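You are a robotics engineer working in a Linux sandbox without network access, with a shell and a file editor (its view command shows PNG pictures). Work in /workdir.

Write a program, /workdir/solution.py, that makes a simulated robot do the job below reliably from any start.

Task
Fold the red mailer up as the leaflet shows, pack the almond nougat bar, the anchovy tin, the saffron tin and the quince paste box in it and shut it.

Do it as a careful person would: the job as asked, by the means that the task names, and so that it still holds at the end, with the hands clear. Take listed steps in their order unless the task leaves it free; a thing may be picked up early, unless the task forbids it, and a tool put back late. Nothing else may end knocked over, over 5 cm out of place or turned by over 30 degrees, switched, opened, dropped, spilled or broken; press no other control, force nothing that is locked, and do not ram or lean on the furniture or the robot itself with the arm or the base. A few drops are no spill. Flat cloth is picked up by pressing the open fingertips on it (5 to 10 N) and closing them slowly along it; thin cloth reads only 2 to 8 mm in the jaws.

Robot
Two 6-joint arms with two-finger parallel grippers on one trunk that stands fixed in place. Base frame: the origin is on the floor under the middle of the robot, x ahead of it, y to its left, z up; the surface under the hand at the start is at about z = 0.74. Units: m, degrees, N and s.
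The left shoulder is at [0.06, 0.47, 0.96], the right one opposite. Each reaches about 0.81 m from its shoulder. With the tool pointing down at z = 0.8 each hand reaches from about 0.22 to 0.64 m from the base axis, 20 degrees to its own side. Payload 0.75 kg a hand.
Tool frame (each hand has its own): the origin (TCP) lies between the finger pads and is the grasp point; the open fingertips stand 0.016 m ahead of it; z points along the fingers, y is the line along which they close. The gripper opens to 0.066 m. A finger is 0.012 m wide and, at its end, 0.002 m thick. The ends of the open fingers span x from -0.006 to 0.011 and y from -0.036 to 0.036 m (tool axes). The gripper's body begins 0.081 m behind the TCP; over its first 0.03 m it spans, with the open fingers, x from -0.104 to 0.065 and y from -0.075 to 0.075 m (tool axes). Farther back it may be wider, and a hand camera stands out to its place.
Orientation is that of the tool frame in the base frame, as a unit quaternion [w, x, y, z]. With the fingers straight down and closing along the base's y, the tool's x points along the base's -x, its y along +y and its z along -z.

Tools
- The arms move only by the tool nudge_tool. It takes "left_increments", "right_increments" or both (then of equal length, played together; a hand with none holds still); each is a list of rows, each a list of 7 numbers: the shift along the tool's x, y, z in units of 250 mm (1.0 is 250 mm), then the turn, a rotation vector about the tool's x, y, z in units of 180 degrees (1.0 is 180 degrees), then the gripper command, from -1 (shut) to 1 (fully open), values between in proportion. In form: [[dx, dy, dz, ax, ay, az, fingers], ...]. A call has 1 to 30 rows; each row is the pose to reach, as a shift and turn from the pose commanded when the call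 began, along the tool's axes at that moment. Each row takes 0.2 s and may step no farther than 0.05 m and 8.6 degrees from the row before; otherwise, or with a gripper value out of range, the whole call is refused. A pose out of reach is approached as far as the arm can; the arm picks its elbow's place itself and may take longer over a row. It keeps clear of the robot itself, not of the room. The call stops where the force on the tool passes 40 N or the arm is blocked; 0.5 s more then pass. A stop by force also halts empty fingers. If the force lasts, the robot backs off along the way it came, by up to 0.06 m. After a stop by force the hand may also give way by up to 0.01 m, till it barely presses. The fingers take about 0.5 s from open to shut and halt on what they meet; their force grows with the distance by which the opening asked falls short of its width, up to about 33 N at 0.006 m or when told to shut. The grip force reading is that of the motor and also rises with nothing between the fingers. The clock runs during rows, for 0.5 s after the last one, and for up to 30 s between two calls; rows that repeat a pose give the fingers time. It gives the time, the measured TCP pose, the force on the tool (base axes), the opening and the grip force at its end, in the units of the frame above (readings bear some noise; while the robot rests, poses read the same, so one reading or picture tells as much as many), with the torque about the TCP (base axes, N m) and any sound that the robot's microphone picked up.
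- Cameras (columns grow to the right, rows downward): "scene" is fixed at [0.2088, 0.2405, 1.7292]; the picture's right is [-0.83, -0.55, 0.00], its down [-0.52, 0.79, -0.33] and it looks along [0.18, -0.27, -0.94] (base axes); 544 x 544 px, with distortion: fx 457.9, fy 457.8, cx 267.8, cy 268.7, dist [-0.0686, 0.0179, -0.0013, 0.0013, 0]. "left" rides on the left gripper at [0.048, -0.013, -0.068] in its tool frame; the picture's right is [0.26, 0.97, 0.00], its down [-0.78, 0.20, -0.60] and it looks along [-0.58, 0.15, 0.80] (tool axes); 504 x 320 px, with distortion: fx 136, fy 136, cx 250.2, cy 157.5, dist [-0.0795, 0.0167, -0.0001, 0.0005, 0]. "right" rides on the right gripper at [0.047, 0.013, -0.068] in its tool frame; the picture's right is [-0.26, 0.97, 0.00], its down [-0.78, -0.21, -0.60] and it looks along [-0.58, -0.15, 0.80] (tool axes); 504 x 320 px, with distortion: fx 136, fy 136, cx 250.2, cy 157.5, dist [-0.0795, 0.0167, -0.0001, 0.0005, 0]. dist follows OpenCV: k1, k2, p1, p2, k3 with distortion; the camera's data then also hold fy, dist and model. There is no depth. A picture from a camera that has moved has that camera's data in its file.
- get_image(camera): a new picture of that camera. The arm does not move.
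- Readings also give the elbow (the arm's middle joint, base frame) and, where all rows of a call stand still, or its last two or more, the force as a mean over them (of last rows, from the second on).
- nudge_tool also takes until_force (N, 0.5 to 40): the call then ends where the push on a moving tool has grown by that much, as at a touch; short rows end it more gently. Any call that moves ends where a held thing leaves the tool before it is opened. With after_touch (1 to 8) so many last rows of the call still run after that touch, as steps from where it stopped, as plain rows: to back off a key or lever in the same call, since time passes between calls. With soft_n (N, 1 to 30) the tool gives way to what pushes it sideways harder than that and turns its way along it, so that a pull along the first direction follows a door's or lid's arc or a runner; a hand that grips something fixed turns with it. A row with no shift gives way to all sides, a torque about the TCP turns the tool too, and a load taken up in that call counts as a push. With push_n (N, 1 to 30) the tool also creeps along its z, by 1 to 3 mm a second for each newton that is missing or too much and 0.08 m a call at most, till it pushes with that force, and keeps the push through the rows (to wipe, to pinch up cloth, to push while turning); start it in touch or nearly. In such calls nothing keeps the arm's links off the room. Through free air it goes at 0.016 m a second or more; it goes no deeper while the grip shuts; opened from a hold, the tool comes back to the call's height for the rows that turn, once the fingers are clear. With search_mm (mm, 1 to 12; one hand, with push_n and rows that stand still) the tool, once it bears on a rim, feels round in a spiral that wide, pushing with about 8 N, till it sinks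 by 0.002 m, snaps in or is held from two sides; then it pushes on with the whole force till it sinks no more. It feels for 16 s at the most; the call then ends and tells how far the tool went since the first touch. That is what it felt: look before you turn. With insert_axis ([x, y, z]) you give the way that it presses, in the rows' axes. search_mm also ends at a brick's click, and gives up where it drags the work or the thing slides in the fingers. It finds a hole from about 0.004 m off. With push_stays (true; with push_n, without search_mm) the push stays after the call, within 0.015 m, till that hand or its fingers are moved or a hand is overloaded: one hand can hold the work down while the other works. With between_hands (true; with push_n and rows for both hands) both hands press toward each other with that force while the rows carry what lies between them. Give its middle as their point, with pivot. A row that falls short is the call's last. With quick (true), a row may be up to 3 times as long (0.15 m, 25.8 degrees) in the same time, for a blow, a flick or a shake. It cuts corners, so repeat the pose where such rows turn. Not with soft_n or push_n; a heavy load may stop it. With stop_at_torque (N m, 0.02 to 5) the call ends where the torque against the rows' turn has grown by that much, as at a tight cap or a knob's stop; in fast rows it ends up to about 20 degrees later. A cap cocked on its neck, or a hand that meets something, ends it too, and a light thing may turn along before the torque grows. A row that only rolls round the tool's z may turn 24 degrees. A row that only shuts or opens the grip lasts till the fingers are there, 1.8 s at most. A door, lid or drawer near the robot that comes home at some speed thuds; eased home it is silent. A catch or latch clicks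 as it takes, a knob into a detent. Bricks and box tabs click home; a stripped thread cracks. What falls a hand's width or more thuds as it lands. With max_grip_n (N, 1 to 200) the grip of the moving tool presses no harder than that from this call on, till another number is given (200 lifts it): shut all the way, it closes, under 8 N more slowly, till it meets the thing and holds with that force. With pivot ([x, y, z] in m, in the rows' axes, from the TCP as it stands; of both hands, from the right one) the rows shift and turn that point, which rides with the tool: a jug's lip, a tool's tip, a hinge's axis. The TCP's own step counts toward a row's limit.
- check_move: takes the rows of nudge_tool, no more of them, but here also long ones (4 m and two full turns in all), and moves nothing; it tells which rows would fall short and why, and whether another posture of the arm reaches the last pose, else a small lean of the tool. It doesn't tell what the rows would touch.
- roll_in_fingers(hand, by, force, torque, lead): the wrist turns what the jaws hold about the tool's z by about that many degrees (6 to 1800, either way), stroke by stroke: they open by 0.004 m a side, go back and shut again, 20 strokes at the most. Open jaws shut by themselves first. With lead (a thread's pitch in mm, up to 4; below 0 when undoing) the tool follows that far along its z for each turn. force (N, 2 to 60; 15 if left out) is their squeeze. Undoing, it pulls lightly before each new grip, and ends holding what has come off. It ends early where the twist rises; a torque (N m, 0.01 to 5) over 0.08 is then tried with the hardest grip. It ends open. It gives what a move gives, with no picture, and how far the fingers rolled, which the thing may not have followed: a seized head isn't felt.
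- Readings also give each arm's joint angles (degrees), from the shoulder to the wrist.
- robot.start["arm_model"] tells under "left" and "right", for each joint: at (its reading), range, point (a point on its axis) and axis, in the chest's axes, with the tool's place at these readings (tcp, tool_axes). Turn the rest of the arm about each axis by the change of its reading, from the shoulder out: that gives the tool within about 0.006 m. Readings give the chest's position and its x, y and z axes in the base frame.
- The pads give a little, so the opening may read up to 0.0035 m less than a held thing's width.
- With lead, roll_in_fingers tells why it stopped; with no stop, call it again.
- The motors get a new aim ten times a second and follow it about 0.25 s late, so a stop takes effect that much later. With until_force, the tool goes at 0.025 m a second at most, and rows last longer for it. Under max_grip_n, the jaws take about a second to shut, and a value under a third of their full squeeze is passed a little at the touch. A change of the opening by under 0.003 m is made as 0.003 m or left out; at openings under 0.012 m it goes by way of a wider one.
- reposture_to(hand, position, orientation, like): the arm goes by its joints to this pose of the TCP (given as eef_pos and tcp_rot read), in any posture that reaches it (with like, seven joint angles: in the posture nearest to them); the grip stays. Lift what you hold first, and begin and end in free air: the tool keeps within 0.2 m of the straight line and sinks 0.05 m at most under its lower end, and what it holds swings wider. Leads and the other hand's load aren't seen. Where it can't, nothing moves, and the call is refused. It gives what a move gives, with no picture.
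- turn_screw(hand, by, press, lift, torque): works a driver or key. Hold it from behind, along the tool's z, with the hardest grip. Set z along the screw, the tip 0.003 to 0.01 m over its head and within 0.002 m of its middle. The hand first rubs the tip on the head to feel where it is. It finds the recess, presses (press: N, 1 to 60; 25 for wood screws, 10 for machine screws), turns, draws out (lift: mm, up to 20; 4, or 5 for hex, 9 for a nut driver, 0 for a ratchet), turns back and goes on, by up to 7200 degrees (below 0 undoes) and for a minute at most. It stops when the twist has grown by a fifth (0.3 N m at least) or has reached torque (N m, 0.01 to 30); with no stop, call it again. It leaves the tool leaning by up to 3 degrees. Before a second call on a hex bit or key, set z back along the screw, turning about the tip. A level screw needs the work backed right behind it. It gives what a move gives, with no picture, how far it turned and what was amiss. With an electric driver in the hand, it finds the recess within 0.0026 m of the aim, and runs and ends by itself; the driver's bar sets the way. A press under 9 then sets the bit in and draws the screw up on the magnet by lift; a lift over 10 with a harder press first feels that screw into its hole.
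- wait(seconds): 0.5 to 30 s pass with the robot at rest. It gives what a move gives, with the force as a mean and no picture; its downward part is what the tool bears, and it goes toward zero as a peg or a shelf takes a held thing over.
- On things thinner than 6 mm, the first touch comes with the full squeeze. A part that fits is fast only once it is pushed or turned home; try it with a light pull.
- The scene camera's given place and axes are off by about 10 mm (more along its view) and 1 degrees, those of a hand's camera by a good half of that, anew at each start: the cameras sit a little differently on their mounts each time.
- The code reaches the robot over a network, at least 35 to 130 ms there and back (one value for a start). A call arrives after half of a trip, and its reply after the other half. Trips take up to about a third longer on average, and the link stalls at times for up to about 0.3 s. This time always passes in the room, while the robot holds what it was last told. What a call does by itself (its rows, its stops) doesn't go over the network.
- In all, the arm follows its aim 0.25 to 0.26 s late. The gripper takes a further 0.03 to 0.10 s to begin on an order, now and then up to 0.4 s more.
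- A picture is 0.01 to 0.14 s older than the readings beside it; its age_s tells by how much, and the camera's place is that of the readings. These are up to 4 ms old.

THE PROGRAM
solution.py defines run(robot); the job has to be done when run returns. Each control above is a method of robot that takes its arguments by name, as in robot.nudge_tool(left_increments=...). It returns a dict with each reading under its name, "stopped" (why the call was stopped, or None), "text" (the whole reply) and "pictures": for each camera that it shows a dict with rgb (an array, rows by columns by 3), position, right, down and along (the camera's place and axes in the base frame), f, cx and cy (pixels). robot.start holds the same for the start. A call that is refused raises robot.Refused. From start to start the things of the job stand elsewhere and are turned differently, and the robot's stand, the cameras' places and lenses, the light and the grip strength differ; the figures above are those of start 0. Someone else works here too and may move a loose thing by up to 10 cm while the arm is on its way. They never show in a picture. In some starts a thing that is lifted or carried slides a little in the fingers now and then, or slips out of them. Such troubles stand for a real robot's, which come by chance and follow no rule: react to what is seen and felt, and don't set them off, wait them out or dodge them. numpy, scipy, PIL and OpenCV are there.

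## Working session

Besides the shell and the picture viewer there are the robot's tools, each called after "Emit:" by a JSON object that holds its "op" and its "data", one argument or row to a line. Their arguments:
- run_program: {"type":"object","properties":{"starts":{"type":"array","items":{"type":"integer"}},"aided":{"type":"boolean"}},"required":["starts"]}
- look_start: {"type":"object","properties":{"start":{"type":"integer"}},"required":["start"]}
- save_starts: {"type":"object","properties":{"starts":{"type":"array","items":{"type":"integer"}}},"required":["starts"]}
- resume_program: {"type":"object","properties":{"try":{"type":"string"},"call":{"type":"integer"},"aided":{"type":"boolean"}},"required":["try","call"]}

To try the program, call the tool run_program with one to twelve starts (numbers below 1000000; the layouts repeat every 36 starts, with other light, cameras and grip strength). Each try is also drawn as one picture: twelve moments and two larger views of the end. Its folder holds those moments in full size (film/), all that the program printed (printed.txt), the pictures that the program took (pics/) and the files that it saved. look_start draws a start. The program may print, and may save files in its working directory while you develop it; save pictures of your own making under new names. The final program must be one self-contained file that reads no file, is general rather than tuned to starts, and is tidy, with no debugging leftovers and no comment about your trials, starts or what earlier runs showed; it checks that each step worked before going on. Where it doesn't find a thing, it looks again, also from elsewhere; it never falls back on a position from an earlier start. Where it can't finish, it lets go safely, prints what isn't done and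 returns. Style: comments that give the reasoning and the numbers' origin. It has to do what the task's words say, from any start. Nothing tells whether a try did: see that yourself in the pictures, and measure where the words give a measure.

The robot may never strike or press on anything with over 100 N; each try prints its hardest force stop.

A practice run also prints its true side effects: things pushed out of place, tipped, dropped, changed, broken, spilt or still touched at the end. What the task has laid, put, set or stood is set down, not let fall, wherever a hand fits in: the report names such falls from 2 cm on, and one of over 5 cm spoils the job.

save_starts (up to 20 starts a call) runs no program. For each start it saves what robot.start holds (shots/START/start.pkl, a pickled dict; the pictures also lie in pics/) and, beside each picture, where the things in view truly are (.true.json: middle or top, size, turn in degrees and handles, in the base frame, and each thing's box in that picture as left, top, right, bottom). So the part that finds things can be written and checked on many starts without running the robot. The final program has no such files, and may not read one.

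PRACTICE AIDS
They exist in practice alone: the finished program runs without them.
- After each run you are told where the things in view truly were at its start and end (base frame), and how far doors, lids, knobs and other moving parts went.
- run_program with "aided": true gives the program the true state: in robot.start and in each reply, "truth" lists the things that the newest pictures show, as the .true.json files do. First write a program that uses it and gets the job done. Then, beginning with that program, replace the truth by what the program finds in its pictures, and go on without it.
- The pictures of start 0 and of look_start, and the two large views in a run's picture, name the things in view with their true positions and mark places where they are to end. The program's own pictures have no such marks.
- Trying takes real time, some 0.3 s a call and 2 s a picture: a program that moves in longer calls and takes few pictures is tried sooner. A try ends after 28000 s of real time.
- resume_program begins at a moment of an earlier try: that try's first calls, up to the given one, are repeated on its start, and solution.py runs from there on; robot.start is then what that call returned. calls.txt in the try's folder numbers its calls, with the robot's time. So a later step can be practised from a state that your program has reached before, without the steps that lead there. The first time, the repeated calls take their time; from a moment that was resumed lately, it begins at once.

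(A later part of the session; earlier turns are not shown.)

```bash
cd /workdir; cat p/55_items.py p/80_pack.py
```

```text
# ---------------------------------------------------------------- seeing the items

# Length, width and height (mm), measured on the things. Longest first: that is the order of the search.
SIZES = {"tray": (290, 190, 13), "almond nougat bar": (135, 46, 17), "anchovy tin": (100, 46, 17),
         "quince paste box": (64, 46, 17), "saffron tin": (52, 36, 16)}
TRAY_FLOOR = TABLE + 0.004


class Thing:
    """A flat box: the middle of its underside, and the way its length points (degrees)."""

    def __init__(self, name, foot, yaw, score=0.0):
        self.name, self.foot, self.yaw, self.score = name, np.array(foot, float), yaw, score
        self.size = vec(*SIZES[name]) * MM

    def distance(self, points):
        """How far points lie outside its outline, seen from above; below 0 inside."""
        out = np.abs((points - self.foot) @ about(Z, self.yaw))[..., :2] - self.size[:2] / 2
        return np.linalg.norm(np.maximum(out, 0), axis=-1) + np.minimum(out.max(-1), 0)

    def outline(self):
        """Points along its four sides, short of the rounded corners, and the sides' outward directions."""
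        points, normals = [], []
        for turn in range(4):
            axes, (ahead, along) = about(Z, self.yaw + 90 * turn), np.roll(self.size[:2], turn) / 2
            points.append(self.foot + axes[:, 0] * ahead + np.outer(np.linspace(-0.8, 0.8, 12) * along, axes[:, 1]))
            normals.append(axes[:, 0])
        return np.array(points), np.array(normals)


def likeness(name, rgb):
    """Where a picture has this thing's colour. Glare turns any of them white."""
    hue, strength, bright = np.moveaxis(cv2.cvtColor(rgb.astype(np.float32) / 255, cv2.COLOR_RGB2HSV), -1, 0)
    if name == "tray":
        return ((strength < 0.3) & (bright < 0.8) | (bright < 0.2)).astype(np.float32)
    hues, strengths, least = {"almond nougat bar": ((22, 75), (0.05, 0.5), 0.4), "anchovy tin": ((190, 240), (0.22, 1), 0.2),
                              "quince paste box": ((18, 52), (0.4, 1), 0.45), "saffron tin": ((245, 325), (0.2, 1), 0.15)}[name]
    own = (hue > hues[0]) & (hue < hues[1]) & (strength >= strengths[0]) & (strength <= strengths[1]) & (bright > least)
    return np.maximum(own, 0.45 * ((strength < 0.4) & (bright > 0.8))).astype(np.float32)


def search_plane(name, views, middle, half, taken=()):
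    """The likeliest place of a thing lying level within `half` (m) of `middle`.

    The pictures are laid flat on the plane of its top. A place scores by the colour edges along
    all four sides and by the colour between them. `taken` lists things that it can't overlap."""
    size, cell = vec(*SIZES[name]) * MM, 0.004 if name == "tray" else 0.002
    count = int((half + size[0] / 2) / cell) + 6
    span = np.arange(-count, count + 1) * cell
    plane = middle + np.stack([*np.meshgrid(span, span), np.full((len(span),) * 2, size[2])], -1)
    layers = []
    for view in views:
        pixels = view.project(plane).astype(np.float32)
        flat = lambda image: cv2.remap(image, pixels[..., 0], pixels[..., 1], cv2.INTER_LINEAR)
        seen = flat(view.free) * ((plane - view.eye) @ view.R[:, 2] > 0.02)
        lab = cv2.GaussianBlur(flat(view.lab), (0, 0), 0.7)
        layers.append((seen, np.gradient(lab, axis=1), np.gradient(lab, axis=0), flat(likeness(name, view.rgb))))
    # What no picture shows counts as neither for nor against.
    merged = lambda maps: ((sum(layer[0] * part for layer, part in zip(layers, maps)) + 0.02)
                           / (sum(layer[0] for layer in layers) + 0.05)).astype(np.float32)
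    colour = merged([layer[3] for layer in layers])
    for thing in taken:
        colour[thing.distance(plane) < -0.002] = -1
    allowed = (np.abs(plane - middle)[..., :2].max(-1) <= half).astype(np.float32)
    tensors = [((gx * gx).sum(-1), (gx * gy).sum(-1), (gy * gy).sum(-1)) for _, gx, gy, _ in layers]
    length, width = np.round(size[:2] / cell / 2).astype(int)
    wide, best = int(1.42 * count), Thing(name, middle, 0)
    for yaw in range(0, 180, 4):
        c, s = cosd(yaw), sind(yaw)
        steps = [np.sqrt(np.abs(xx * c * c + 2 * xy * c * s + yy * s * s)) - np.sqrt(np.abs(xx * s * s - 2 * xy * c * s + yy * c * c))
                 for xx, xy, yy in tensors]
        back = np.array([[c, -s, count - wide * (c - s)], [s, c, count - wide * (s + c)]])
        turned = lambda image: cv2.warpAffine(image, back, (2 * wide + 1,) * 2, flags=cv2.INTER_LINEAR | cv2.WARP_INVERSE_MAP)
        ends, sides = (turned(merged([np.clip(sign * step / 7, 0, 1) for step in steps])) for sign in (1, -1))
        ends = cv2.dilate(cv2.blur(ends, (1, int(1.7 * width) | 1)), np.ones((1, 3)))
        sides = cv2.dilate(cv2.blur(sides, (int(1.7 * length) | 1, 1)), np.ones((3, 1)))
        four = np.array([np.roll(ends, length, 1), np.roll(ends, -length, 1), np.roll(sides, width, 0), np.roll(sides, -width, 0)])
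        inside = cv2.blur(turned(colour), (2 * length - 1, 2 * width - 1))
        score = (2 * four.mean(0) + four.min(0)) / 3 * np.clip(inside / 0.5, 0, 1) * turned(allowed)
        row, column = np.unravel_index(score.argmax(), score.shape)
        if score[row, column] > best.score:
            best = Thing(name, middle + about(Z, yaw) @ vec(column - wide, row - wide, 0) * cell, yaw, float(score[row, column]))
    return best


def refine(thing, view):
    """Shift and turn a thing's model till its silhouette lies on the sharpest colour edges of one picture."""
    def contrast(x):
        points, normals = Thing(thing.name, thing.foot + vec(*x[:2], 0), thing.yaw + x[2]).outline()
        total = 0.0
        for side, normal in zip(points, normals):
            # A side that faces the camera has an edge at its foot as well as at its top.
            facing = (view.eye - side[0]) @ normal > 0
            for height, weight in ((0, 0.6), (thing.size[2], 0.4)) if facing else ((thing.size[2], 1),):
                pixels = view.project(side + Z * height)
                across = unit((pixels[-1] - pixels[0])[::-1] * vec(1, -1))
                step = np.linalg.norm([view.sample(layer, pixels + across) - view.sample(layer, pixels - across)
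                                       for layer in view.lab_layers], axis=0)
                total += weight * np.mean(view.sample(view.free, pixels) * step / (step + 20))
        return total

    moves = np.diag([MM, MM, 60 * MM / thing.size[0]])
    moves[:2, :2] = about(Z, thing.yaw)[:2, :2].T * MM
    x, best = np.zeros(3), 0.0
    for spread in (5, 3, 1):
        for move in moves:
            best, x = max(((contrast(x + move * step), x + move * step) for step in np.linspace(-spread, spread, 11)), key=lambda pair: pair[0])
    return Thing(thing.name, thing.foot + vec(*x[:2], 0), thing.yaw + x[2], thing.score)


# ---------------------------------------------------------------- packing
# The fingers thicken so fast that they only fit in over the middle of the box, so the items are
# stacked there: three layers of 17 mm under a lid 55 mm above the floor.

# name: its place in the stack (mm to the left of the middle, layer)
STACK = {"anchovy tin": (0, 0), "quince paste box": (33, 1), "saffron tin": (-31, 1), "almond nougat bar": (0, 2)}
GRIP = 12   # N: enough for the heaviest item, and easy on the cartons
PLATFORM = 0.187, 0.85      # m: the robot lets no part of a hand be both behind this x and under this z


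def hand_points(opening):
    """Points over a hand's fingers, the rail that they run on and its cameras (tool axes)."""
    def block(*ranges):
        return np.stack(np.meshgrid(*[np.linspace(a, b, 2 + int((b - a) / 7)) for a, b in ranges]), -1).reshape(-1, 3) * MM

    parts = [block((-27, 27), (-78, 78), (-100, -73)), block((25, 67), (-27, 27), (-95, -64)), block((-106, -55), (-27, 27), (-135, -79))]
    for z in range(16, -70, -6):
        grown = min(1, (16 - z) / 55)
        finger = block((-2.5 - 23.5 * grown, 7.5 + 22.5 * grown), (0, 2 + 26 * grown), (z, z)) + Y * opening / 2
        parts += [finger, finger * vec(1, -1, 1)]
    return np.vstack(parts)


class Packer(Folder):
    """Finds the items and stacks them in the mailer."""

    def __init__(self, robot):
        super().__init__(robot)
        self.things = {}        # the tray, and the items that are known to lie somewhere
        self.packed = set()
        self.taken = None       # the hand that last gripped an item, and the pose at which it did

    def look_over_table(self, wanted):
        """Find the tray and the unpacked items; from further places until the wanted one is among them."""
        arm = self.right
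        self.let_up()
        for heading in (35, 55, 15):
            views = []
            for radius in (0.27, 0.41, 0.53):
                p = vec(*(arm.shoulder + about(Z, heading) @ X * radius)[:2], TABLE + 0.25)
                self.travel({arm: (p, self.reachable(arm, p, 0), 1)})
                views.append(self.view(arm))
            self.park(arm)
            found = []
            for name in SIZES:
                if name in self.packed:
                    continue
                thing = search_plane(name, views, vec(0.42, -0.14, TABLE), 0.32, found)
                if thing.score > (0.5 if name == "tray" else 0.62):
                    self.things[name] = self.grounded(thing)
                    found += [thing] * (name != "tray")
            if wanted in self.things:
                return
        raise Failed(f"the {wanted} wasn't found")

    def grounded(self, thing):
        """The thing with its foot at the height of what it lies on."""
        tray = self.things.get("tray")
        if thing.foot[2] <= TRAY_FLOOR and thing.name != "tray" and not self.in_mailer(thing):
            thing.foot[2] = TRAY_FLOOR if tray and tray.distance(thing.foot) < 0 else TABLE
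        return thing

    def in_mailer(self, thing):
        return (np.abs((thing.foot - self.mailer.point(0, 0, 0)) @ self.mailer.axes)[:2] < (0.059, 0.098)).all()

    def spot(self, name):
        """The item as it is to lie in the mailer."""
        y, layer = STACK[name]
        return Thing(name, self.mailer.point(-1, y, CARD / MM + 17 * layer), self.mailer.place[2] + 90)

    def beside(self, name):
        """The item on the table, in line with the stack and well clear of the right wall."""
        return Thing(name, self.mailer.point(-8, -190, 0), self.mailer.place[2] + 90)

    @staticmethod
    def over(thing, grasp, height=0.0, fingers=None):
        """Way point for a tool pose that is given in a thing's axes (y along its length), raised by `height`."""
        axes = about(Z, thing.yaw - 90)
        return thing.foot + axes @ grasp[0] + Z * height, axes @ grasp[1], fingers

    def fits(self, p, R, opening):
        """Whether a hand at this pose is clear of the mailer and of the robot's own platform."""
        points = p + hand_points(opening) @ R.T
        return not self.mailer.touches(points) and not (points[:, ::2] < PLATFORM).all(1).any()

    def serves(self, arm, thing, grasp, opening, heights=(0, 0.08)):
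        poses = [self.over(thing, grasp, height)[:2] for height in heights]
        return all(arm.within_reach(*pose) for pose in poses) and all(self.fits(*pose, opening) for pose in poses)

    def on_the_way(self, thing, goal):
        """The item at places between where it lies and its goal; it enters the mailer over the right wall."""
        end = self.beside(thing.name) if self.in_mailer(goal) and not self.in_mailer(thing) else goal
        return [Thing(thing.name, thing.foot + (end.foot - thing.foot) * part, thing.yaw + (end.yaw - thing.yaw) * part)
                for part in np.linspace(0, 1, 9)]

    def plan_grasp(self, arm, thing, goal):
        """A grip across the item's width that serves both where it lies and at its goal, or None.

        Of the item's two headings, `thing` is left with the one that the grip is meant for."""
        s, opening = SIDES[arm.name], thing.size[1] + 0.006
        turn = (thing.yaw - goal.yaw + 90) % 180 - 90
        for tilt, lean in sorted(((tilt, lean) for tilt in range(0, 41, 4) for lean in (0, -4, 4, -8, 8)),
                                 key=lambda pair: pair[0] + 4 * abs(pair[1])):
            # The gripper's narrow side is the lower one, and the lowest corner of a fingertip is 5 mm up.
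            R = about(Y, lean) @ tool_frame(-Y * s * sind(tilt) - Z * cosd(tilt), X * s)
            grasp = Z * MM * (5 + 5 * sind(tilt) + 23 * abs(sind(lean))) - R @ TIP, R
            if not self.serves(arm, goal, grasp, opening - 0.004, (0, TABLE + 0.08 - goal.foot[2])):
                continue
            for way in (turn, turn - 180 * np.sign(turn)):
                thing.yaw = goal.yaw + way
                if self.serves(arm, thing, grasp, opening) and all(arm.within_reach(*self.over(place, grasp, 0.04)[:2])
                                                                   for place in self.on_the_way(thing, goal)):
                    return grasp
        return None

    def plan(self, thing):
        """The hand, grip and goal for an item, or None. Where the tray keeps the mailer out of the
        right hand's reach, that hand sets the item down beside it, and the left one packs it."""
        options = [(self.right, self.spot)]
        if self.mailer.place[1] > 0.2:
            options = [(self.left, self.spot), (self.right, self.beside)]
        for arm, goal in options:
            if grasp := self.plan_grasp(arm, thing, goal(thing.name)):
                return arm, grasp, goal
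        return None

    def approach(self, arm, name, grasp, opening):
        """Come down over an item, and find it afresh on the way: it may have been moved."""
        thing = self.things.pop(name)
        self.park(self.left if arm is self.right else self.right)
        if arm is self.left:    # it keeps in front of the open lid
            self.travel({arm: self.over(self.spot(name), grasp, 0.11)})
            self.go({arm: [self.over(self.beside(name), grasp, 0.12)]}, hold=0)
        self.travel({arm: self.over(thing, grasp, 0.1, jaws(opening))})
        for heights, half, least in (((0.08,), 0.04, 0.65), ((0.045, 0.03), 0.012, 0.42)):
            self.go({arm: [self.over(thing, grasp, height) for height in heights]})
            view = self.view(arm)
            seen = search_plane(name, [view], thing.foot, half)
            turn = (seen.yaw - thing.yaw + 90) % 180 - 90
            if seen.score < least:
                raise Failed(f"the {name} isn't where it was")
            seen.yaw = thing.yaw + turn
            # Close up the fingers hide much of its outline, so there it is only checked.
            if half > 0.02:
                thing = self.grounded(refine(seen, view))
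            if abs(turn) > 15 or np.linalg.norm((seen.foot - thing.foot)[:2]) > 0.007:
                self.things[name] = seen
                raise Failed(f"the {name} has moved")
        return thing

    def slide(self, name):
        """Slide an item that can't be gripped where it lies, with both fingertips pressed on its top."""
        arm, thing, tray = self.right, self.things[name], self.things["tray"]
        toward = unit(((tray.foot if tray.distance(thing.foot) < 0 else vec(0.36, -0.2, 0)) - thing.foot) * vec(1, 1, 0))
        opening = min(OPEN, thing.size[0] - 0.016)
        # The fingertips stand in line with its length, and the hand tilts about that line, narrow side down.
        for tilt, half_turn in ((tilt, half_turn) for tilt in range(0, 56, 5) for half_turn in (0, 180)):
            R = about(Z, half_turn) @ tool_frame(X * sind(tilt) - Z * cosd(tilt), Y)
            grasp = Z * thing.size[2] - R @ (TIP + X * 0.004 * (tilt > 0)), R
            if self.serves(arm, thing, grasp, opening, (-0.012, 0.08)):
                break
        thing = self.approach(arm, name, grasp, opening)
        moved = lambda length: Thing(name, thing.foot + toward * length, thing.yaw)
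        length = next((length for length in np.arange(0.02, 0.1, 0.01) if self.plan(moved(length))), 0.08) + 0.025
        self.press(arm, *self.over(thing, grasp)[:2], -Z * 5)
        self.go({arm: [(*arm.pressing(*self.over(moved(length * part), grasp)[:2], toward * 2 - Z * 5), None)
                       for part in np.linspace(0, 1, 6)]}, step=0.008)
        self.things[name] = moved(length)
        self.go({arm: [self.over(moved(length), grasp, 0.01), self.over(moved(length), grasp, 0.08)]}, step=0.015, hold=0)

    def check_grip(self, arm, thing):
        """The pads give by up to 3.5 mm."""
        if not -0.005 < self.reply[arm.name + "_grip_width"] - thing.size[1] < 0.004:
            raise Failed(f"the {thing.name} isn't in the fingers")

    def find_in_mailer(self, arm, name, grasp):
        """Look for an item from above its spot. It counts as packed if the next one can be laid beside or on it."""
        spot = self.spot(name)
        self.go({arm: [self.over(spot, grasp, TABLE + 0.085 - spot.foot[2])]}, step=0.012)
        seen = search_plane(name, [self.view(arm)], spot.foot, 0.05)
        if seen.score > 0.55:
            off = (seen.foot - spot.foot) @ self.mailer.axes
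            if (np.abs(off) < (0.012, 0.02 if STACK[name][0] == 0 else 0.008, 1)).all() and abs(sind(seen.yaw - spot.yaw)) < 0.35:
                self.packed.add(name)
            else:
                self.things[name] = seen
        self.go({arm: [(arm.pose(arm.aim)[0] + self.mailer.axes @ Y * SIDES[arm.name] * 0.19, None, None)]}, hold=0)

    def pack(self, name):
        """One move toward having this item in the mailer."""
        self.let_up()
        if name not in self.things:
            self.look_over_table(name)
        if not (plan := self.plan(self.things[name])):
            return self.slide(name)
        arm, grasp, goal = plan
        width = self.things[name].size[1]
        thing = self.approach(arm, name, grasp, width + (0.008 if self.in_mailer(self.things[name]) else 0.015))
        self.go({arm: [self.over(thing, grasp)]}, step=0.007)
        self.go({arm: [(None, None, -1)]}, hold=3, max_grip_n=GRIP)
        self.check_grip(arm, thing)
        self.carrying, self.taken = True, (arm, *self.over(thing, grasp)[:2])
        try:
            self.carry(arm, thing, grasp, goal)
            self.go({arm: [self.over(goal(name), grasp, 0.012)]}, step=0.015, hold=0)
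            self.go({arm: [self.over(goal(name), grasp, -0.0015)]}, step=0.004)
        except Failed:
            # One that slips out over the mailer is looked for there first.
            if self.reply[arm.name + "_grip_width"] > 0.02 or not self.in_mailer(Thing(name, self.where(arm)[0], 0)):
                raise
        self.carrying = False
        self.go({arm: [(None, None, jaws(width + 0.006))]}, hold=3, max_grip_n=200)
        if self.in_mailer(goal(name)):
            self.find_in_mailer(arm, name, grasp)
        else:
            self.go({arm: [self.over(goal(name), grasp, 0.02), self.over(goal(name), grasp, 0.12)]}, step=0.015, hold=0)
            self.things[name] = goal(name)

    def carry(self, arm, thing, grasp, goal):
        """Take the item to above its goal, as low as is free, so that it wouldn't fall far."""
        name, way = thing.name, self.on_the_way(thing, goal(thing.name))
        level = lambda place, height: self.over(place, grasp, TABLE + height - place.foot[2])
        low = next((height for height in (0.036, 0.06) if height > thing.foot[2] - TABLE + 0.01
                    and all(self.fits(*level(place, height)[:2], thing.size[1] + 0.02) for place in way)
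                    and not any(self.mailer.touches(place.outline()[0].reshape(-1, 3) * vec(1, 1, 0) + Z * (TABLE + height), 0.015)
                                for place in way)), 0.076)
        self.go({arm: [level(thing, low)]}, step=0.015, hold=0)
        self.go({arm: [level(place, low) for place in way[4::4]]}, step=0.025)
        self.check_grip(arm, thing)
        if self.in_mailer(goal(name)):
            self.go({arm: [level(way[-1], 0.076)]}, step=0.02)
            self.look([arm, None], moved=0.003)
            self.go({arm: [level(goal(name), 0.076)]}, step=0.02)
            self.look([arm], moved=0.002)
            self.go({arm: [level(goal(name), 0.07)]}, step=0.01, hold=0)
            self.check_grip(arm, thing)

    def put_back(self):
        """Set an item that is still in the fingers down where it came from."""
        arm, p, R = self.taken
        self.carrying = self.reply[arm.name + "_grip_width"] > 0.02
        if self.carrying:
            at = self.where(arm)[0]
            high = max(at[2], p[2] + 0.085)
            self.go({arm: [(vec(*at[:2], high), None, None), (vec(*p[:2], high), R, None), (p + Z * 0.012, R, None)]}, step=0.02, hold=0)
            self.go({arm: [(p, R, None)]}, step=0.004)
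        self.carrying = False
```

```bash
cd /workdir; cat src/dev.py src/dev3.py exp/all.py mk.py tr.sh; cat src/a2.py
```

```text
import pickle, time, os, sys, traceback
np.set_printoptions(precision=4, suppress=True, linewidth=160)
DEVOUT=[None]
def say(*a):
    if DEVOUT[0] is None: DEVOUT[0]=open('dev.txt','w')
    print(*a,file=DEVOUT[0],flush=True)
class Spy:
    """logs every call; keeps the newest truth"""
    def __init__(s,robot):
        s.r=robot; s.start=robot.start; s.Refused=robot.Refused; s.log=[]; s.T={}; s.n=0; s.owner=None; s.seen={}; s.f=open('pics.bin','wb'); s.t=0
        s.note(robot.start,'start',{})
    def note(s,r,kind,kw):
        for t in r.get('truth') or []: s.T[t['name']]=t; s.seen[t['name']]=s.n
        s.t=r.get('time',s.t); at=None
        if r.get('pictures') and kind in('start','get_image'):
            at=s.f.tell(); pickle.dump({c:{**p,'rgb':cv2.imencode('.png',p['rgb'])[1]} for c,p in r['pictures'].items()},s.f); s.f.flush()
        s.log.append(dict(n=s.n,kind=kind,kw={k:v for k,v in kw.items() if 'incr' not in k},r={k:v for k,v in r.items() if k not in('pictures','truth')},T=dict(s.T),at=at,state=None))
    def snap(s,key='state'):
        if s.owner is not None:
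            try: s.log[-1][key]=pickle.dumps(s.owner.dev_state())
            except Exception as e: say('snap',e)
    def __getattr__(s,k):
        f=getattr(s.r,k)
        def g(**kw):
            (k=='get_image') and s.snap(); r=f(**kw); s.n+=1; s.note(r,k,kw)
            if r.get('stopped'): say('  STOP',s.n,r['stopped'][:90])
            elif 'out of reach' in r.get('text',''): say('  REACH',s.n,[(a,b) for a,b in r.items() if 'reach' in a])
            odd={a:b for a,b in r.items() if not a.startswith(('left','right','chest')) and a not in('stopped','text','time','truth','pictures') and a not in s.start and not a.startswith('stop')}
            if odd and k!='get_image': say('  NOTE',s.n,str(odd)[:120])
            return r
        return g
def dev_state(b):
    st={k:v for k,v in b.__dict__.items() if k not in('robot','reply','left','right','mailer','views','things')}
    st['dev_reply']={k:v for k,v in b.reply.items() if k not in('pictures','truth')}
    return dict(st=st,left=b.left.__dict__,right=b.right.__dict__,mailer=b.mailer.__dict__ if b.mailer else None,things={k:v.__dict__ for k,v in b.things.items()})
def dev_load(b,d):
    b.__dict__.update(d['st']); b.left.__dict__.update(d['left']); b.right.__dict__.update(d['right']); b.things={}
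    if d['mailer']: b.mailer=Mailer(0,0,0); b.mailer.__dict__.update(d['mailer'])
    for k,v in d.get('things',{}).items(): b.things[k]=Thing.__new__(Thing); b.things[k].__dict__.update(v)
TN={'front':'front wall','back':'back wall','lid':'lid','tuck':'tuck flap'}
for sd in('left','right'):
    for k,v in(('front ear','front ear'),('back ear','back ear'),('wing','lid wing'),('outer','outer wall'),('rim','wall top'),('inner','inner wall')): TN[f'{sd} {k}']=f'{sd} {v}'
short=lambda n:''.join(w[0] for w in n.split()).upper() if ' ' in n else n
def truth(b,tag='',since=None):
    spy=b.robot; m=spy.T.get('red mailer'); since=spy.n-3 if since is None else since; out=[]; last=spy.__dict__.setdefault('last',{})
    for k,n in TN.items():
        t=spy.T.get('red mailer '+n); e=b.mailer.folds[k]
        if t and spy.seen['red mailer '+n]>=since and (abs(t['now']-last.get(k,0))>1.5 or abs(e-t['now'])>6):
            out.append(f"{short(k)} {t['now']:.0f}/{e:.0f}"); last[k]=t['now']
    if m:
        d=b.mailer.place-vec(*m['centre'][:2],m['yaw']+90)
        say(f"  #{spy.n} {tag} box {m['centre'][0]:.3f} {m['centre'][1]:.3f} {(m['yaw']+90+270)%360-270:.0f}{' TILT %d'%m['tilt'] if m['tilt'] else ''} err {d[0]*1e3:.0f} {d[1]*1e3:.0f} {(d[2]+90)%180-90:.0f} ag {b.agreement:.2f}",', '.join(out))
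def tip(b,arm,pt,tag=''):
    m=b.mailer; p,R=b.where(arm); p2,R2=arm.pose(arm.aim); o=m.point(0,0,0)
    say(f'  #{b.robot.n} {tag} at',(m.axes.T@(p+R@pt-o)/MM).round(1),'aim',(m.axes.T@(p2+R2@pt-o)/MM).round(1),'F',np.round(b.reply[arm.name+'_wrist_force']))
def peek(b,*cams):
    n=b.robot.n
    for c in cams: b.robot.get_image(camera=c)
    truth(b,'peek',n+1)
def ang(b,n): return b.robot.T['red mailer '+TN[n]]['now']
def _snapping(f):
    def g(b,*a,**k):
        b.robot.snap(); return f(b,*a,**k)
    return g
Mover.go=_snapping(Mover.go); Mover.travel=_snapping(Mover.travel)
SPY=[None]; DEPTH=[0]
def _traced(cls,name,top):
    f=getattr(cls,name)
    def g(b,*a,**k):
        top_=top and DEPTH[0]==0
        if top_: b.robot.snap('step')
        say(f"{'#' if top_ else ' >'}{b.robot.n} {name}",*[x.__name__ if callable(x) else x.round(3).tolist() if isinstance(x,np.ndarray) else x for x in a if isinstance(x,(str,np.ndarray)) or callable(x)],f't={b.robot.t:.0f}' if top_ else '')
        DEPTH[0]+=1
        try: return f(b,*a,**k)
        except Exception as e:
            if DEPTH[0]==1: say('  FAILED',b.robot.n,repr(e)[:150],[f'{x.name}:{x.lineno}' for x in traceback.extract_tb(sys.exc_info()[2]) if x.name!='g'])
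            raise
        finally: DEPTH[0]-=1
    g.__name__=name; setattr(cls,name,g)
for _n in('raise_wall','fold_in','lock_side','fold_tuck_flap','pack_in','close_up','recover','settle_in','look_over_table','finish'): _traced(Job,_n,True)
for _n in('drag','lift_ear','fold_wall','lift_flap','raise_flap','roll_flap','slide','put_back'): _traced(Job,_n,False)
def _look(f):
    def g(b,*a,**k):
        n=b.robot.n
        try: return f(b,*a,**k)
        finally: truth(b,sys._getframe(1).f_code.co_name,n+1)
    return g
Job.look=_look(Job.look)
def _search(f):
    def g(name,*a,**k):
        r=f(name,*a,**k); t=SPY[0].T.get('black treats tray' if name=='tray' else name)
        say(f"  #{SPY[0].n} {name.split()[0]} {r.score:.2f} at {r.foot[0]:.3f} {r.foot[1]:.3f} {r.yaw:.0f}",'err',*((r.foot[:2]-t['centre'][:2])*1e3).round().astype(int) if t else '',f"{(r.yaw-t['yaw']-90*(name=='tray')+90)%180-90:.0f} z {t['foot_top_z']} tilt {t['tilt']}" if t else '')
        return r
    return g
search_plane=_search(search_plane)
def _errs(f):
    def g(b,seen):
        r=f(b,seen); b.dev_misfit=(len(seen),round(r,2)); return r
    return g
Job.fit_errors=_errs(Job.fit_errors)
def whole(b):
    try:
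        if not RESUME:
            b.settle_in(); say('  calibrated',getattr(b,'dev_misfit',None)); truth(b); b.look_over_table('tray')
        undone=b.work()
    except (Failed,b.robot.Refused) as why: undone=[f'everything, because {why}']
    b.finish(); print('Not done:',undone[:1]) if undone else print('done'); say('RESULT',undone[:1],'t',b.robot.t)
def run(robot):
    spy=SPY[0]=Spy(robot); t0=time.time(); b=Job.__new__(Job) if RESUME else Job(spy); spy.owner=b; Job.dev_state=dev_state
    if RESUME:
        b.robot,b.reply,b.left,b.right=spy,spy.start,Arm.__new__(Arm),Arm.__new__(Arm)
        L=pickle.load(open(f'/workdir/runs/{RESUME[0]}/log.pkl','rb')); e=[x for x in L if x['n']==int(RESUME[1])][0]
        dev_load(b,pickle.loads(e.get('step') or e['state'])); spy.n=e['n']; spy.T={**e['T'],**spy.T}; spy.seen={k:0 for k in spy.T}; spy.log[0]['n']=spy.n
        if 'left_eef_pos' not in b.reply: b.reply=b.dev_reply
    try: main(b)
    except SystemExit: pass
    except Exception: print("FAIL",[(f.name,f.lineno) for f in traceback.extract_tb(sys.exc_info()[2]) if f.name!="g"][1:],repr(sys.exc_info()[1])[:200])
    finally:
        spy.snap(); pickle.dump(spy.log,open('log.pkl','wb')); say('real',round(time.time()-t0),'cpu',round(time.process_time()))
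main=whole
#!/usr/bin/env python3
"""mk.py exp/x.py [RUN CALL]: dev solution = p/*.py + dev hooks + experiment;  mk.py final: p/*.py only"""
import sys,glob,pickle
src=''.join(open(f).read() for f in sorted(glob.glob('/workdir/p/*.py')))
if sys.argv[1]!='final':
    src+='\n'+open('/workdir/src/dev.py').read()+'\nRESUME=%r\n'%(sys.argv[2:],)+open('/workdir/src/dev3.py').read()+open(sys.argv[1]).read()
open('/workdir/solution.py','w').write(src)
#!/bin/bash
# tr.sh RUN START [FROM [TO]]: compact trace
f=$(ls -d /workdir/runs/$1*start$2)/dev.txt
grep -v "NOTE.*stops so far': '[^']*'}$" $f | grep -v "NOTE.*stopped in row\|^snap\|left the tool" | sed 's/the force on the tool passed its limit//; s/(the reading.*//; s/; the commanded pose.*//; s/stopped in //; s/ box / /; s/z \[0.744, 0.76[01]*\] tilt 0//' | awk -v a=${3:-0} -v b=${4:-99999} '{ if (match($0,/[#>][0-9]+/)) n=substr($0,RSTART+1,RLENGTH-1)+0; if (n>=a && n<=b) print }' | cut -c1-170
import glob,pickle,os,sys,time,json
exec(''.join(open(f).read() for f in sorted(glob.glob('/workdir/p/*.py'))))
np.set_printoptions(precision=2, suppress=True, linewidth=170)
def LOG(run):
    if run=='.': run=sorted(os.listdir('/workdir/runs'))[-1]
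    if not os.path.isdir('/workdir/runs/'+run): run=[r for r in sorted(os.listdir('/workdir/runs')) if r.startswith(run.split('_')[0]) and ('_' not in run or r.endswith('start'+run.split('_')[1]))][0]
    L=pickle.load(open(f'/workdir/runs/{run}/log.pkl','rb'))
    for e in L: e['run']=run
    return L
def PICS(e):
    if 'pics' in e: return e['pics']
    if e['at'] is None: return {}
    f=open(f"/workdir/runs/{e['run']}/pics.bin",'rb'); f.seek(e['at'])
    return {c:{**p,'rgb':cv2.imdecode(p['rgb'],1)} for c,p in pickle.load(f).items()}
def sv(n,im): cv2.imwrite(f'/workdir/v/{n}.png',np.ascontiguousarray(im[:,:,::-1]))
def grid(ims,n):
    h=max(i.shape[0] for i in ims); w=max(i.shape[1] for i in ims)
    ims=[np.pad(i,((0,h-i.shape[0]),(0,w-i.shape[1]),(0,0))) for i in ims]
    while len(ims)%n: ims.append(ims[0]*0)
    return np.vstack([np.hstack(ims[i:i+n]) for i in range(0,len(ims),n)])
def overlay(v,m,k=1.5,txt=''):
    im=cv2.resize(v.rgb,None,fx=k,fy=k,interpolation=cv2.INTER_CUBIC)
    o,f,off,P,g=v.match(m,2)
    for u,ok in zip(v.project(P),f&(abs(off)<1.5)): cv2.circle(im,tuple(((u+.5)*k-.5).round().astype(int)),1,(0,255,0) if ok else (0,0,255),-1)
    cv2.putText(im,txt,(4,16),0,.55,(255,255,0),2); return im
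exec(open('/workdir/src/dev3.py').read().split('def _snapping')[0])
def state(L,n):
    e=[x for x in L if x['n']<=n and x['state']][-1]; b=Job.__new__(Job); b.left,b.right=Arm.__new__(Arm),Arm.__new__(Arm); dev_load(b,pickle.loads(e['state']))
    b.reply=[x['r'] for x in L if x['n']<=n and 'left_eef_pos' in x['r']][-1]; return b
def views(L,*ns):
    out=[]
    for n in ns:
        e=[x for x in L if x['n']==n][0]; b=state(L,n); pics=PICS(e); c=list(pics)[0]
        class Rb:
            def get_image(s,camera): return dict(pictures=pics)
        b.robot=Rb(); out.append(b.view(getattr(b,c,None) if c!='scene' else None))
    return out
def tfolds(L,n):
    T=[x for x in L if x['n']==n][0]['T']; m=T['red mailer']
    return Mailer(*m['centre'][:2],m['yaw']+90).copy(**{k:T['red mailer '+v]['now'] for k,v in TN.items() if 'red mailer '+v in T})
def fs(m): return f'{m.place.round(3).tolist()} '+', '.join(f'{short(k)} {v:.0f}' for k,v in m.folds.items() if abs(v)>1.5)
exec(open('/workdir/src/col.py').read())
def TT(n):
    T={}
    for c in('scene','left','right'):
        for t in json.load(open(f'/workdir/shots/{n}/pics/000_{c}.true.json'))['things']: T[t['name']]=t
    return T
INAMES=['almond nougat bar','anchovy tin','quince paste box','saffron tin']
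def rect(c,yaw,a,b): 
    R=about(Z,yaw)[:2,:2]; return np.array([vec(*c[:2])+R@(vec(i*a,j*b)/2) for i,j in((1,1),(-1,1),(-1,-1),(1,-1))])
def draw(v,things,txt):
    im=(v.rgb*(0.6+0.4*v.free[...,None])).astype(np.uint8)
    for t in things:
        for s in t.outline()[0]: cv2.polylines(im,[(v.project(s+Z*t.size[2])*16).round().astype(np.int32)],False,(0,255,0),1,shift=4)
    cv2.putText(im,txt,(4,16),0,.55,(255,255,0),2); return im
def DS(path='/tmp/D.pkl'):
    D=pickle.load(open(path,'rb'))
    def mk(c,d): o=c.__new__(c); o.__dict__.update(d); return o
    for d in D: d['views']=[mk(View,v) for v in d['views']]; d['truth']=mk(Mailer,d['truth']); d['nominal']=mk(Mailer,d['nominal'])
    return D
```

```bash
cd /workdir; for s in 36 38 46; do echo == $s; ./tr.sh 045 $s 120 290 | grep -v "hold_down\|peel"; done
```

```text
== 36
  #134 survey 0.415 0.181 0 err 5 -1 -0 ag 0.85 
#134 fold_in left front ear t=317
  #146 survey 0.416 0.181 0 err 5 -1 -1 ag 0.83 LFE 94/95
#146 lock_side left t=346
 >146 lift_flap left 
  #159 lift_flap 0.416 0.181 0 err 6 1 -0 ag 0.71 LO 6/3, LR 1/7
 >159 raise_flap left 
  #167 survey 0.416 0.181 0 err 6 -1 -1 ag 0.77 LO 46/37, LR -5/10
 >167 roll_flap left 
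  STOP 170 row 14 (left hand):  at 44 N 
  FAILED 170 Failed('row 14 (left hand):  at 44 N 
#170 recover t=401
  #178 survey 0.431 0.172 -3 err 7 -3 -1 ag 0.67 front 84/95, back 85/86, LBE 94/94, LO 48/47, LR 8/3, LI -9/0
#178 lock_side left t=416
 >178 drag [0.412, 0.17, -4.0] 
  #181 drag 0.431 0.172 -3 err 8 -2 -1 ag 0.65 front 84/95
  #189 survey 0.413 0.171 -4 err 7 -2 -0 ag 0.69 front 85/98, back 83/84, LI -9/0
 >195 roll_flap left 
  #219 survey 0.427 0.163 -6 err 6 -2 -0 ag 0.70 LFE 89/92, LR 2/10, LI 3/-5
#219 lock_side left t=492
 >219 drag [0.412, 0.17, -4.0] 
  #225 drag 0.427 0.163 -6 err 7 -2 -1 ag 0.84 LR 2/10
  #233 survey 0.415 0.170 -4 err 5 -1 -1 ag 0.87 back 80/80, LR 2/11, LI 3/-4
 >239 roll_flap left 
  #265 survey 0.418 0.170 -5 err 6 -1 -1 ag 0.78 LR 32/42, LI 71/58
#265 lock_side left t=583
 >265 roll_flap left 
  #289 survey 0.418 0.170 -5 err 6 0 -1 ag 0.77 LFE 92/92, LR 31/43, LI 69/59
#289 lock_side left t=631
 >289 raise_flap left 
== 38
  #135 survey 0.409 0.180 1 err 8 -0 -0 ag 0.85 
#135 fold_in left front ear t=320
  #147 survey 0.414 0.180 -1 err 8 -0 0 ag 0.82 LFE 94/93
#147 lock_side left t=349
 >147 lift_flap left 
  #160 lift_flap 0.413 0.180 0 err 8 1 -0 ag 0.59 LO 6/3, LR 1/7
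 >160 raise_flap left 
  #168 survey 0.414 0.180 -1 err 8 -1 0 ag 0.74 LO 46/28, LR -5/24
#168 lock_side left t=392
 >168 raise_flap left 
  #176 survey 0.414 0.180 -1 err 8 -3 0 ag 0.72 LO 51/47, LR 2/9
 >176 roll_flap left 
  #200 survey 0.415 0.179 -1 err 7 -1 0 ag 0.68 LFE 89/94, LR 39/44, LI 67/58
#200 lock_side left t=468
 >200 roll_flap left 
  STOP 203 row 17 (left hand):  at 42 N 
  FAILED 203 Failed('row 17 (left hand):  at 42 N 
#203 recover t=479
  #211 survey 0.416 0.178 -1 err 7 0 -0 ag 0.75 back 84/83, LFE 81/94, LBE 92/93, LO 45/45, LR 45/45, LI 59/59
#211 lock_side left t=493
 >217 roll_flap left 
  STOP 220 row 17 (left hand):  at 43 N 
  FAILED 220 Failed('row 17 (left hand):  at 43 N 
#220 recover t=514
  #228 survey 0.419 0.178 -2 err 7 -1 0 ag 0.78 front 84/87, LFE 82/93, LO 51/49
#228 finish t=529
RESULT ['locking the left side'] t 538.6
real 2175 cpu 48
== 46
  #134 survey 0.419 0.257 -2 err -1 4 1 ag 0.81 
#134 fold_in left front ear t=322
  #146 survey 0.421 0.257 -2 err -1 3 -0 ag 0.86 LFE 92/91
#146 lock_side left t=348
 >146 lift_flap left 
  #159 lift_flap 0.420 0.257 -2 err -2 5 0 ag 0.60 LO 6/1, LR 1/8
#159 lock_side left t=372
 >159 lift_flap left 
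  #171 lift_flap 0.420 0.257 -2 err -1 5 0 ag 0.61 
 >171 raise_flap left 
  #179 survey 0.420 0.257 -2 err -1 2 0 ag 0.79 LO 45/37, LR -1/11
 >179 roll_flap left 
  STOP 182 row 12 (left hand):  at 45 N 
  FAILED 182 Failed('row 12 (left hand):  at 45 N 
#182 recover t=420
  #190 survey 0.430 0.251 -4 err -1 2 0 ag 0.81 back 84/84, LO 47/42, LR 8/7, LI -15/-2
#190 lock_side left t=434
 >190 drag [0.412, 0.256, -4.0] 
  #193 drag 0.430 0.251 -4 err 1 2 0 ag 0.43 
  #201 survey 0.419 0.257 -5 err -2 1 1 ag 0.79 back 83/82, LR 8/-1, LI -15/-2
 >207 roll_flap left 
  STOP 210 row 14 (left hand):  at 40 N 
  FAILED 210 Failed('row 14 (left hand):  at 40 N 
#210 recover t=472
  #218 survey 0.428 0.249 -7 err -0 2 1 ag 0.70 LO 49/51, LR 3/0, LI 3/2
#218 lock_side left t=486
 >224 roll_flap left 
  #248 survey 0.428 0.249 -7 err -2 2 1 ag 0.68 LR 3/50, LI 3/63
#248 finish t=545
RESULT ['locking the left side'] t 565.7
real 2226 cpu 52
```

```bash
cd /workdir; ./tr.sh 045 49 120 520 | grep -v "hold_down\|peel"
```

```text
  #134 survey 0.418 0.222 0 err 1 -4 -1 ag 0.81 RFE -8/-17
#134 fold_in left front ear t=322
  #146 survey 0.419 0.222 -1 err 1 -4 -0 ag 0.82 LFE 93/93, RFE -8/-17
#146 lock_side left t=350
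 >146 lift_flap left 
  #159 lift_flap 0.418 0.221 -1 err 2 -3 0 ag 0.73 LO 6/0, LR 1/8
#159 lock_side left t=374
 >159 lift_flap left 
  #171 lift_flap 0.418 0.221 0 err 2 -2 -1 ag 0.71 LR 1/7
 >171 raise_flap left 
  #179 survey 0.418 0.221 -1 err 2 -5 0 ag 0.79 LO 46/26, LR -5/22, LI -1/11
#179 lock_side left t=412
 >179 raise_flap left 
  #187 survey 0.418 0.221 -1 err 1 -5 0 ag 0.80 LO 50/50, LR 17/18, LI 2/2, RFE -8/-15
 >187 roll_flap left 
  NOTE 193 {'heard': 'click, click'}
  #197 survey 0.418 0.220 -1 err 2 -5 0 ag 0.72 LFE 90/93, LO 90/89, LR 80/81, RFE -8/-15
#197 fold_in right back ear t=462
 >197 drag [0.415, 0.209, -10.638] [0.415, 0.209, -182.0] [0.415, 0.114, -182.0] 
  #204 drag 0.418 0.220 -1 err 0 -5 -1 ag 0.83 back 88/90, LI 99/100, RFE -8/-15
  #213 survey 0.415 0.117 -182 err -5 -1 -2 ag 0.44 front 89/90
  #216 survey 0.415 0.117 -182 err 1 -4 -0 ag 0.52 
  #234 survey 0.417 0.118 -183 err 1 -4 -1 ag 0.72 back 91/90
#234 fold_in right front ear t=550
  #246 survey 0.413 0.117 -181 err -0 -4 -0 ag 0.74 
#246 lock_side right t=577
 >246 lift_flap right 
  #260 lift_flap 0.411 0.117 -180 err 2 -3 -1 ag 0.81 LBE 90/90, RR 16/12, RI 3/3
 >260 raise_flap right 
  #268 survey 0.411 0.117 -180 err 2 -5 -0 ag 0.71 RR 18/19, RI 5/5
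 >268 roll_flap right 
  #292 survey 0.411 0.118 -181 err 3 -6 0 ag 0.72 RO 90/87, RR 79/45
#292 lock_side right t=669
 >292 roll_flap right 
  NOTE 296 {'heard': 'click, click'}
  #302 survey 0.412 0.118 -181 err 2 -6 0 ag 0.82 
#302 fold_in right wing t=694
  #314 survey 0.413 0.118 -181 err -1 -5 -0 ag 0.74 RW 91/91
#314 fold_in left wing t=725
 >314 drag [0.415, 0.15, -171.436] [0.415, 0.15, -5.0] [0.35, 0.055, -5.0] 
  #321 drag 0.413 0.118 -181 err -0 -5 -1 ag 0.67 RFE 90/90, RI 100/100
  #332 survey 0.349 0.055 -5 err 2 -5 -0 ag 0.83 
  #350 survey 0.325 0.067 8 err -0 -3 -0 ag 0.76 LW 6/67
#350 fold_in left wing t=805
 >350 drag [0.35, 0.055, -5.0] 
  #357 drag 0.325 0.067 8 err 11 -3 -1 ag 0.35 LW 6/68
  #365 survey 0.347 0.058 -4 err 4 -5 -0 ag 0.70 LW 6/69
  #383 survey 0.346 0.058 -4 err 1 -4 -0 ag 0.81 
#383 fold_in left wing t=869
  #395 survey 0.346 0.058 -4 err 1 -5 -0 ag 0.79 LW 89/94
#395 fold_tuck_flap t=897
  #399 open_lid 0.346 0.058 -4 err 1 -3 -1 ag 0.68 
  #406 survey 0.345 0.059 -4 err 2 -5 0 ag 0.82 back 89/90
#406 pack_in anchovy tin t=929
  #413 anchovy 0.86 at 0.482 -0.218 152 err 1 -5 -3 
  #415 anchovy 0.90 at 0.479 -0.217 156 err -2 -4 1 
  #422 carry 0.345 0.059 -4 err 1 -4 -0 ag 0.75 lid -51/-50, tuck 81/80
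  #424 carry 0.345 0.059 -4 err 1 -4 -0 ag 0.33 
  FAILED 424 Failed("the mailer isn't where it was") ['pack_in:1667', 'pack:1534', 'carry:1564', 'look:933']
#424 recover t=961
 >424 put_back 
  #432 survey 0.367 0.009 3 err 2 -5 1 ag 0.82 LW 89/97
  #435 survey 0.367 0.009 3 err 2 -6 1 ag 0.75 LW 89/98, RW 72/74
#435 pack_in anchovy tin t=981
 >435 drag [0.35, 0.055, -5.0] 
  #438 drag 0.367 0.009 3 err 1 -4 0 ag 0.52 
  #446 survey 0.350 0.058 -5 err 3 -5 -1 ag 0.80 LW 89/97
 >446 look_over_table anchovy tin 
  #453 tray 0.94 at 0.490 -0.205 64 err 1 -10 -1 z [0.74, 0.753] tilt 0
  #453 almond 0.92 at 0.448 -0.288 156 err 0 -4 1 
  #453 anchovy 0.75 at 0.482 -0.218 156 err 2 -2 1 
  #453 quince 0.63 at 0.488 -0.106 64 err 3 -1 -1 
  #453 saffron 0.69 at 0.563 -0.143 64 err 2 -2 -1 
  #457 anchovy 0.89 at 0.481 -0.220 152 err 1 -4 -3 
  #459 anchovy 0.90 at 0.479 -0.219 152 err -1 -3 -3 
  #466 carry 0.350 0.058 -5 err 2 -2 -1 ag 0.74 
  #468 carry 0.350 0.058 -5 err 2 -2 -1 ag 0.31 LW 89/99
  FAILED 468 Failed("the mailer isn't where it was") ['pack_in:1667', 'pack:1534', 'carry:1564', 'look:933']
#468 recover t=1038
 >468 put_back 
  #476 survey 0.365 -0.040 -7 TILT 49 err 21 -9 -0 ag 0.30 lid -50/-80, LW 89/98
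  #479 survey 0.365 -0.040 -7 TILT 49 err 24 -7 -1 ag 0.36 lid -50/-110, LW 89/97
  #482 survey 0.365 -0.040 -7 TILT 49 err 24 -6 -1 ag 0.42 lid -50/-108
#482 pack_in anchovy tin t=1064
 >482 drag [0.35, 0.055, -5.0] 
  #485 drag 0.365 -0.040 -7 TILT 49 err 24 -6 -1 ag 0.29 lid -50/-108
  FAILED 485 Failed("the mailer isn't where it was") ['pack_in:1666', 'bring_to:1626', 'drag:1055', 'look:933']
#485 recover t=1071
  #491 survey 0.365 -0.040 -7 TILT 49 err 23 -9 -0 ag 0.41 lid -50/-111
  #494 survey 0.365 -0.040 -7 TILT 49 err 23 -7 -0 ag 0.43 lid -50/-112
  #497 survey 0.365 -0.040 -7 TILT 49 err 25 -5 -2 ag 0.47 lid -50/-109
#497 finish t=1088
RESULT ['packing the anchovy tin'] t 1100.2
real 4302 cpu 119
```

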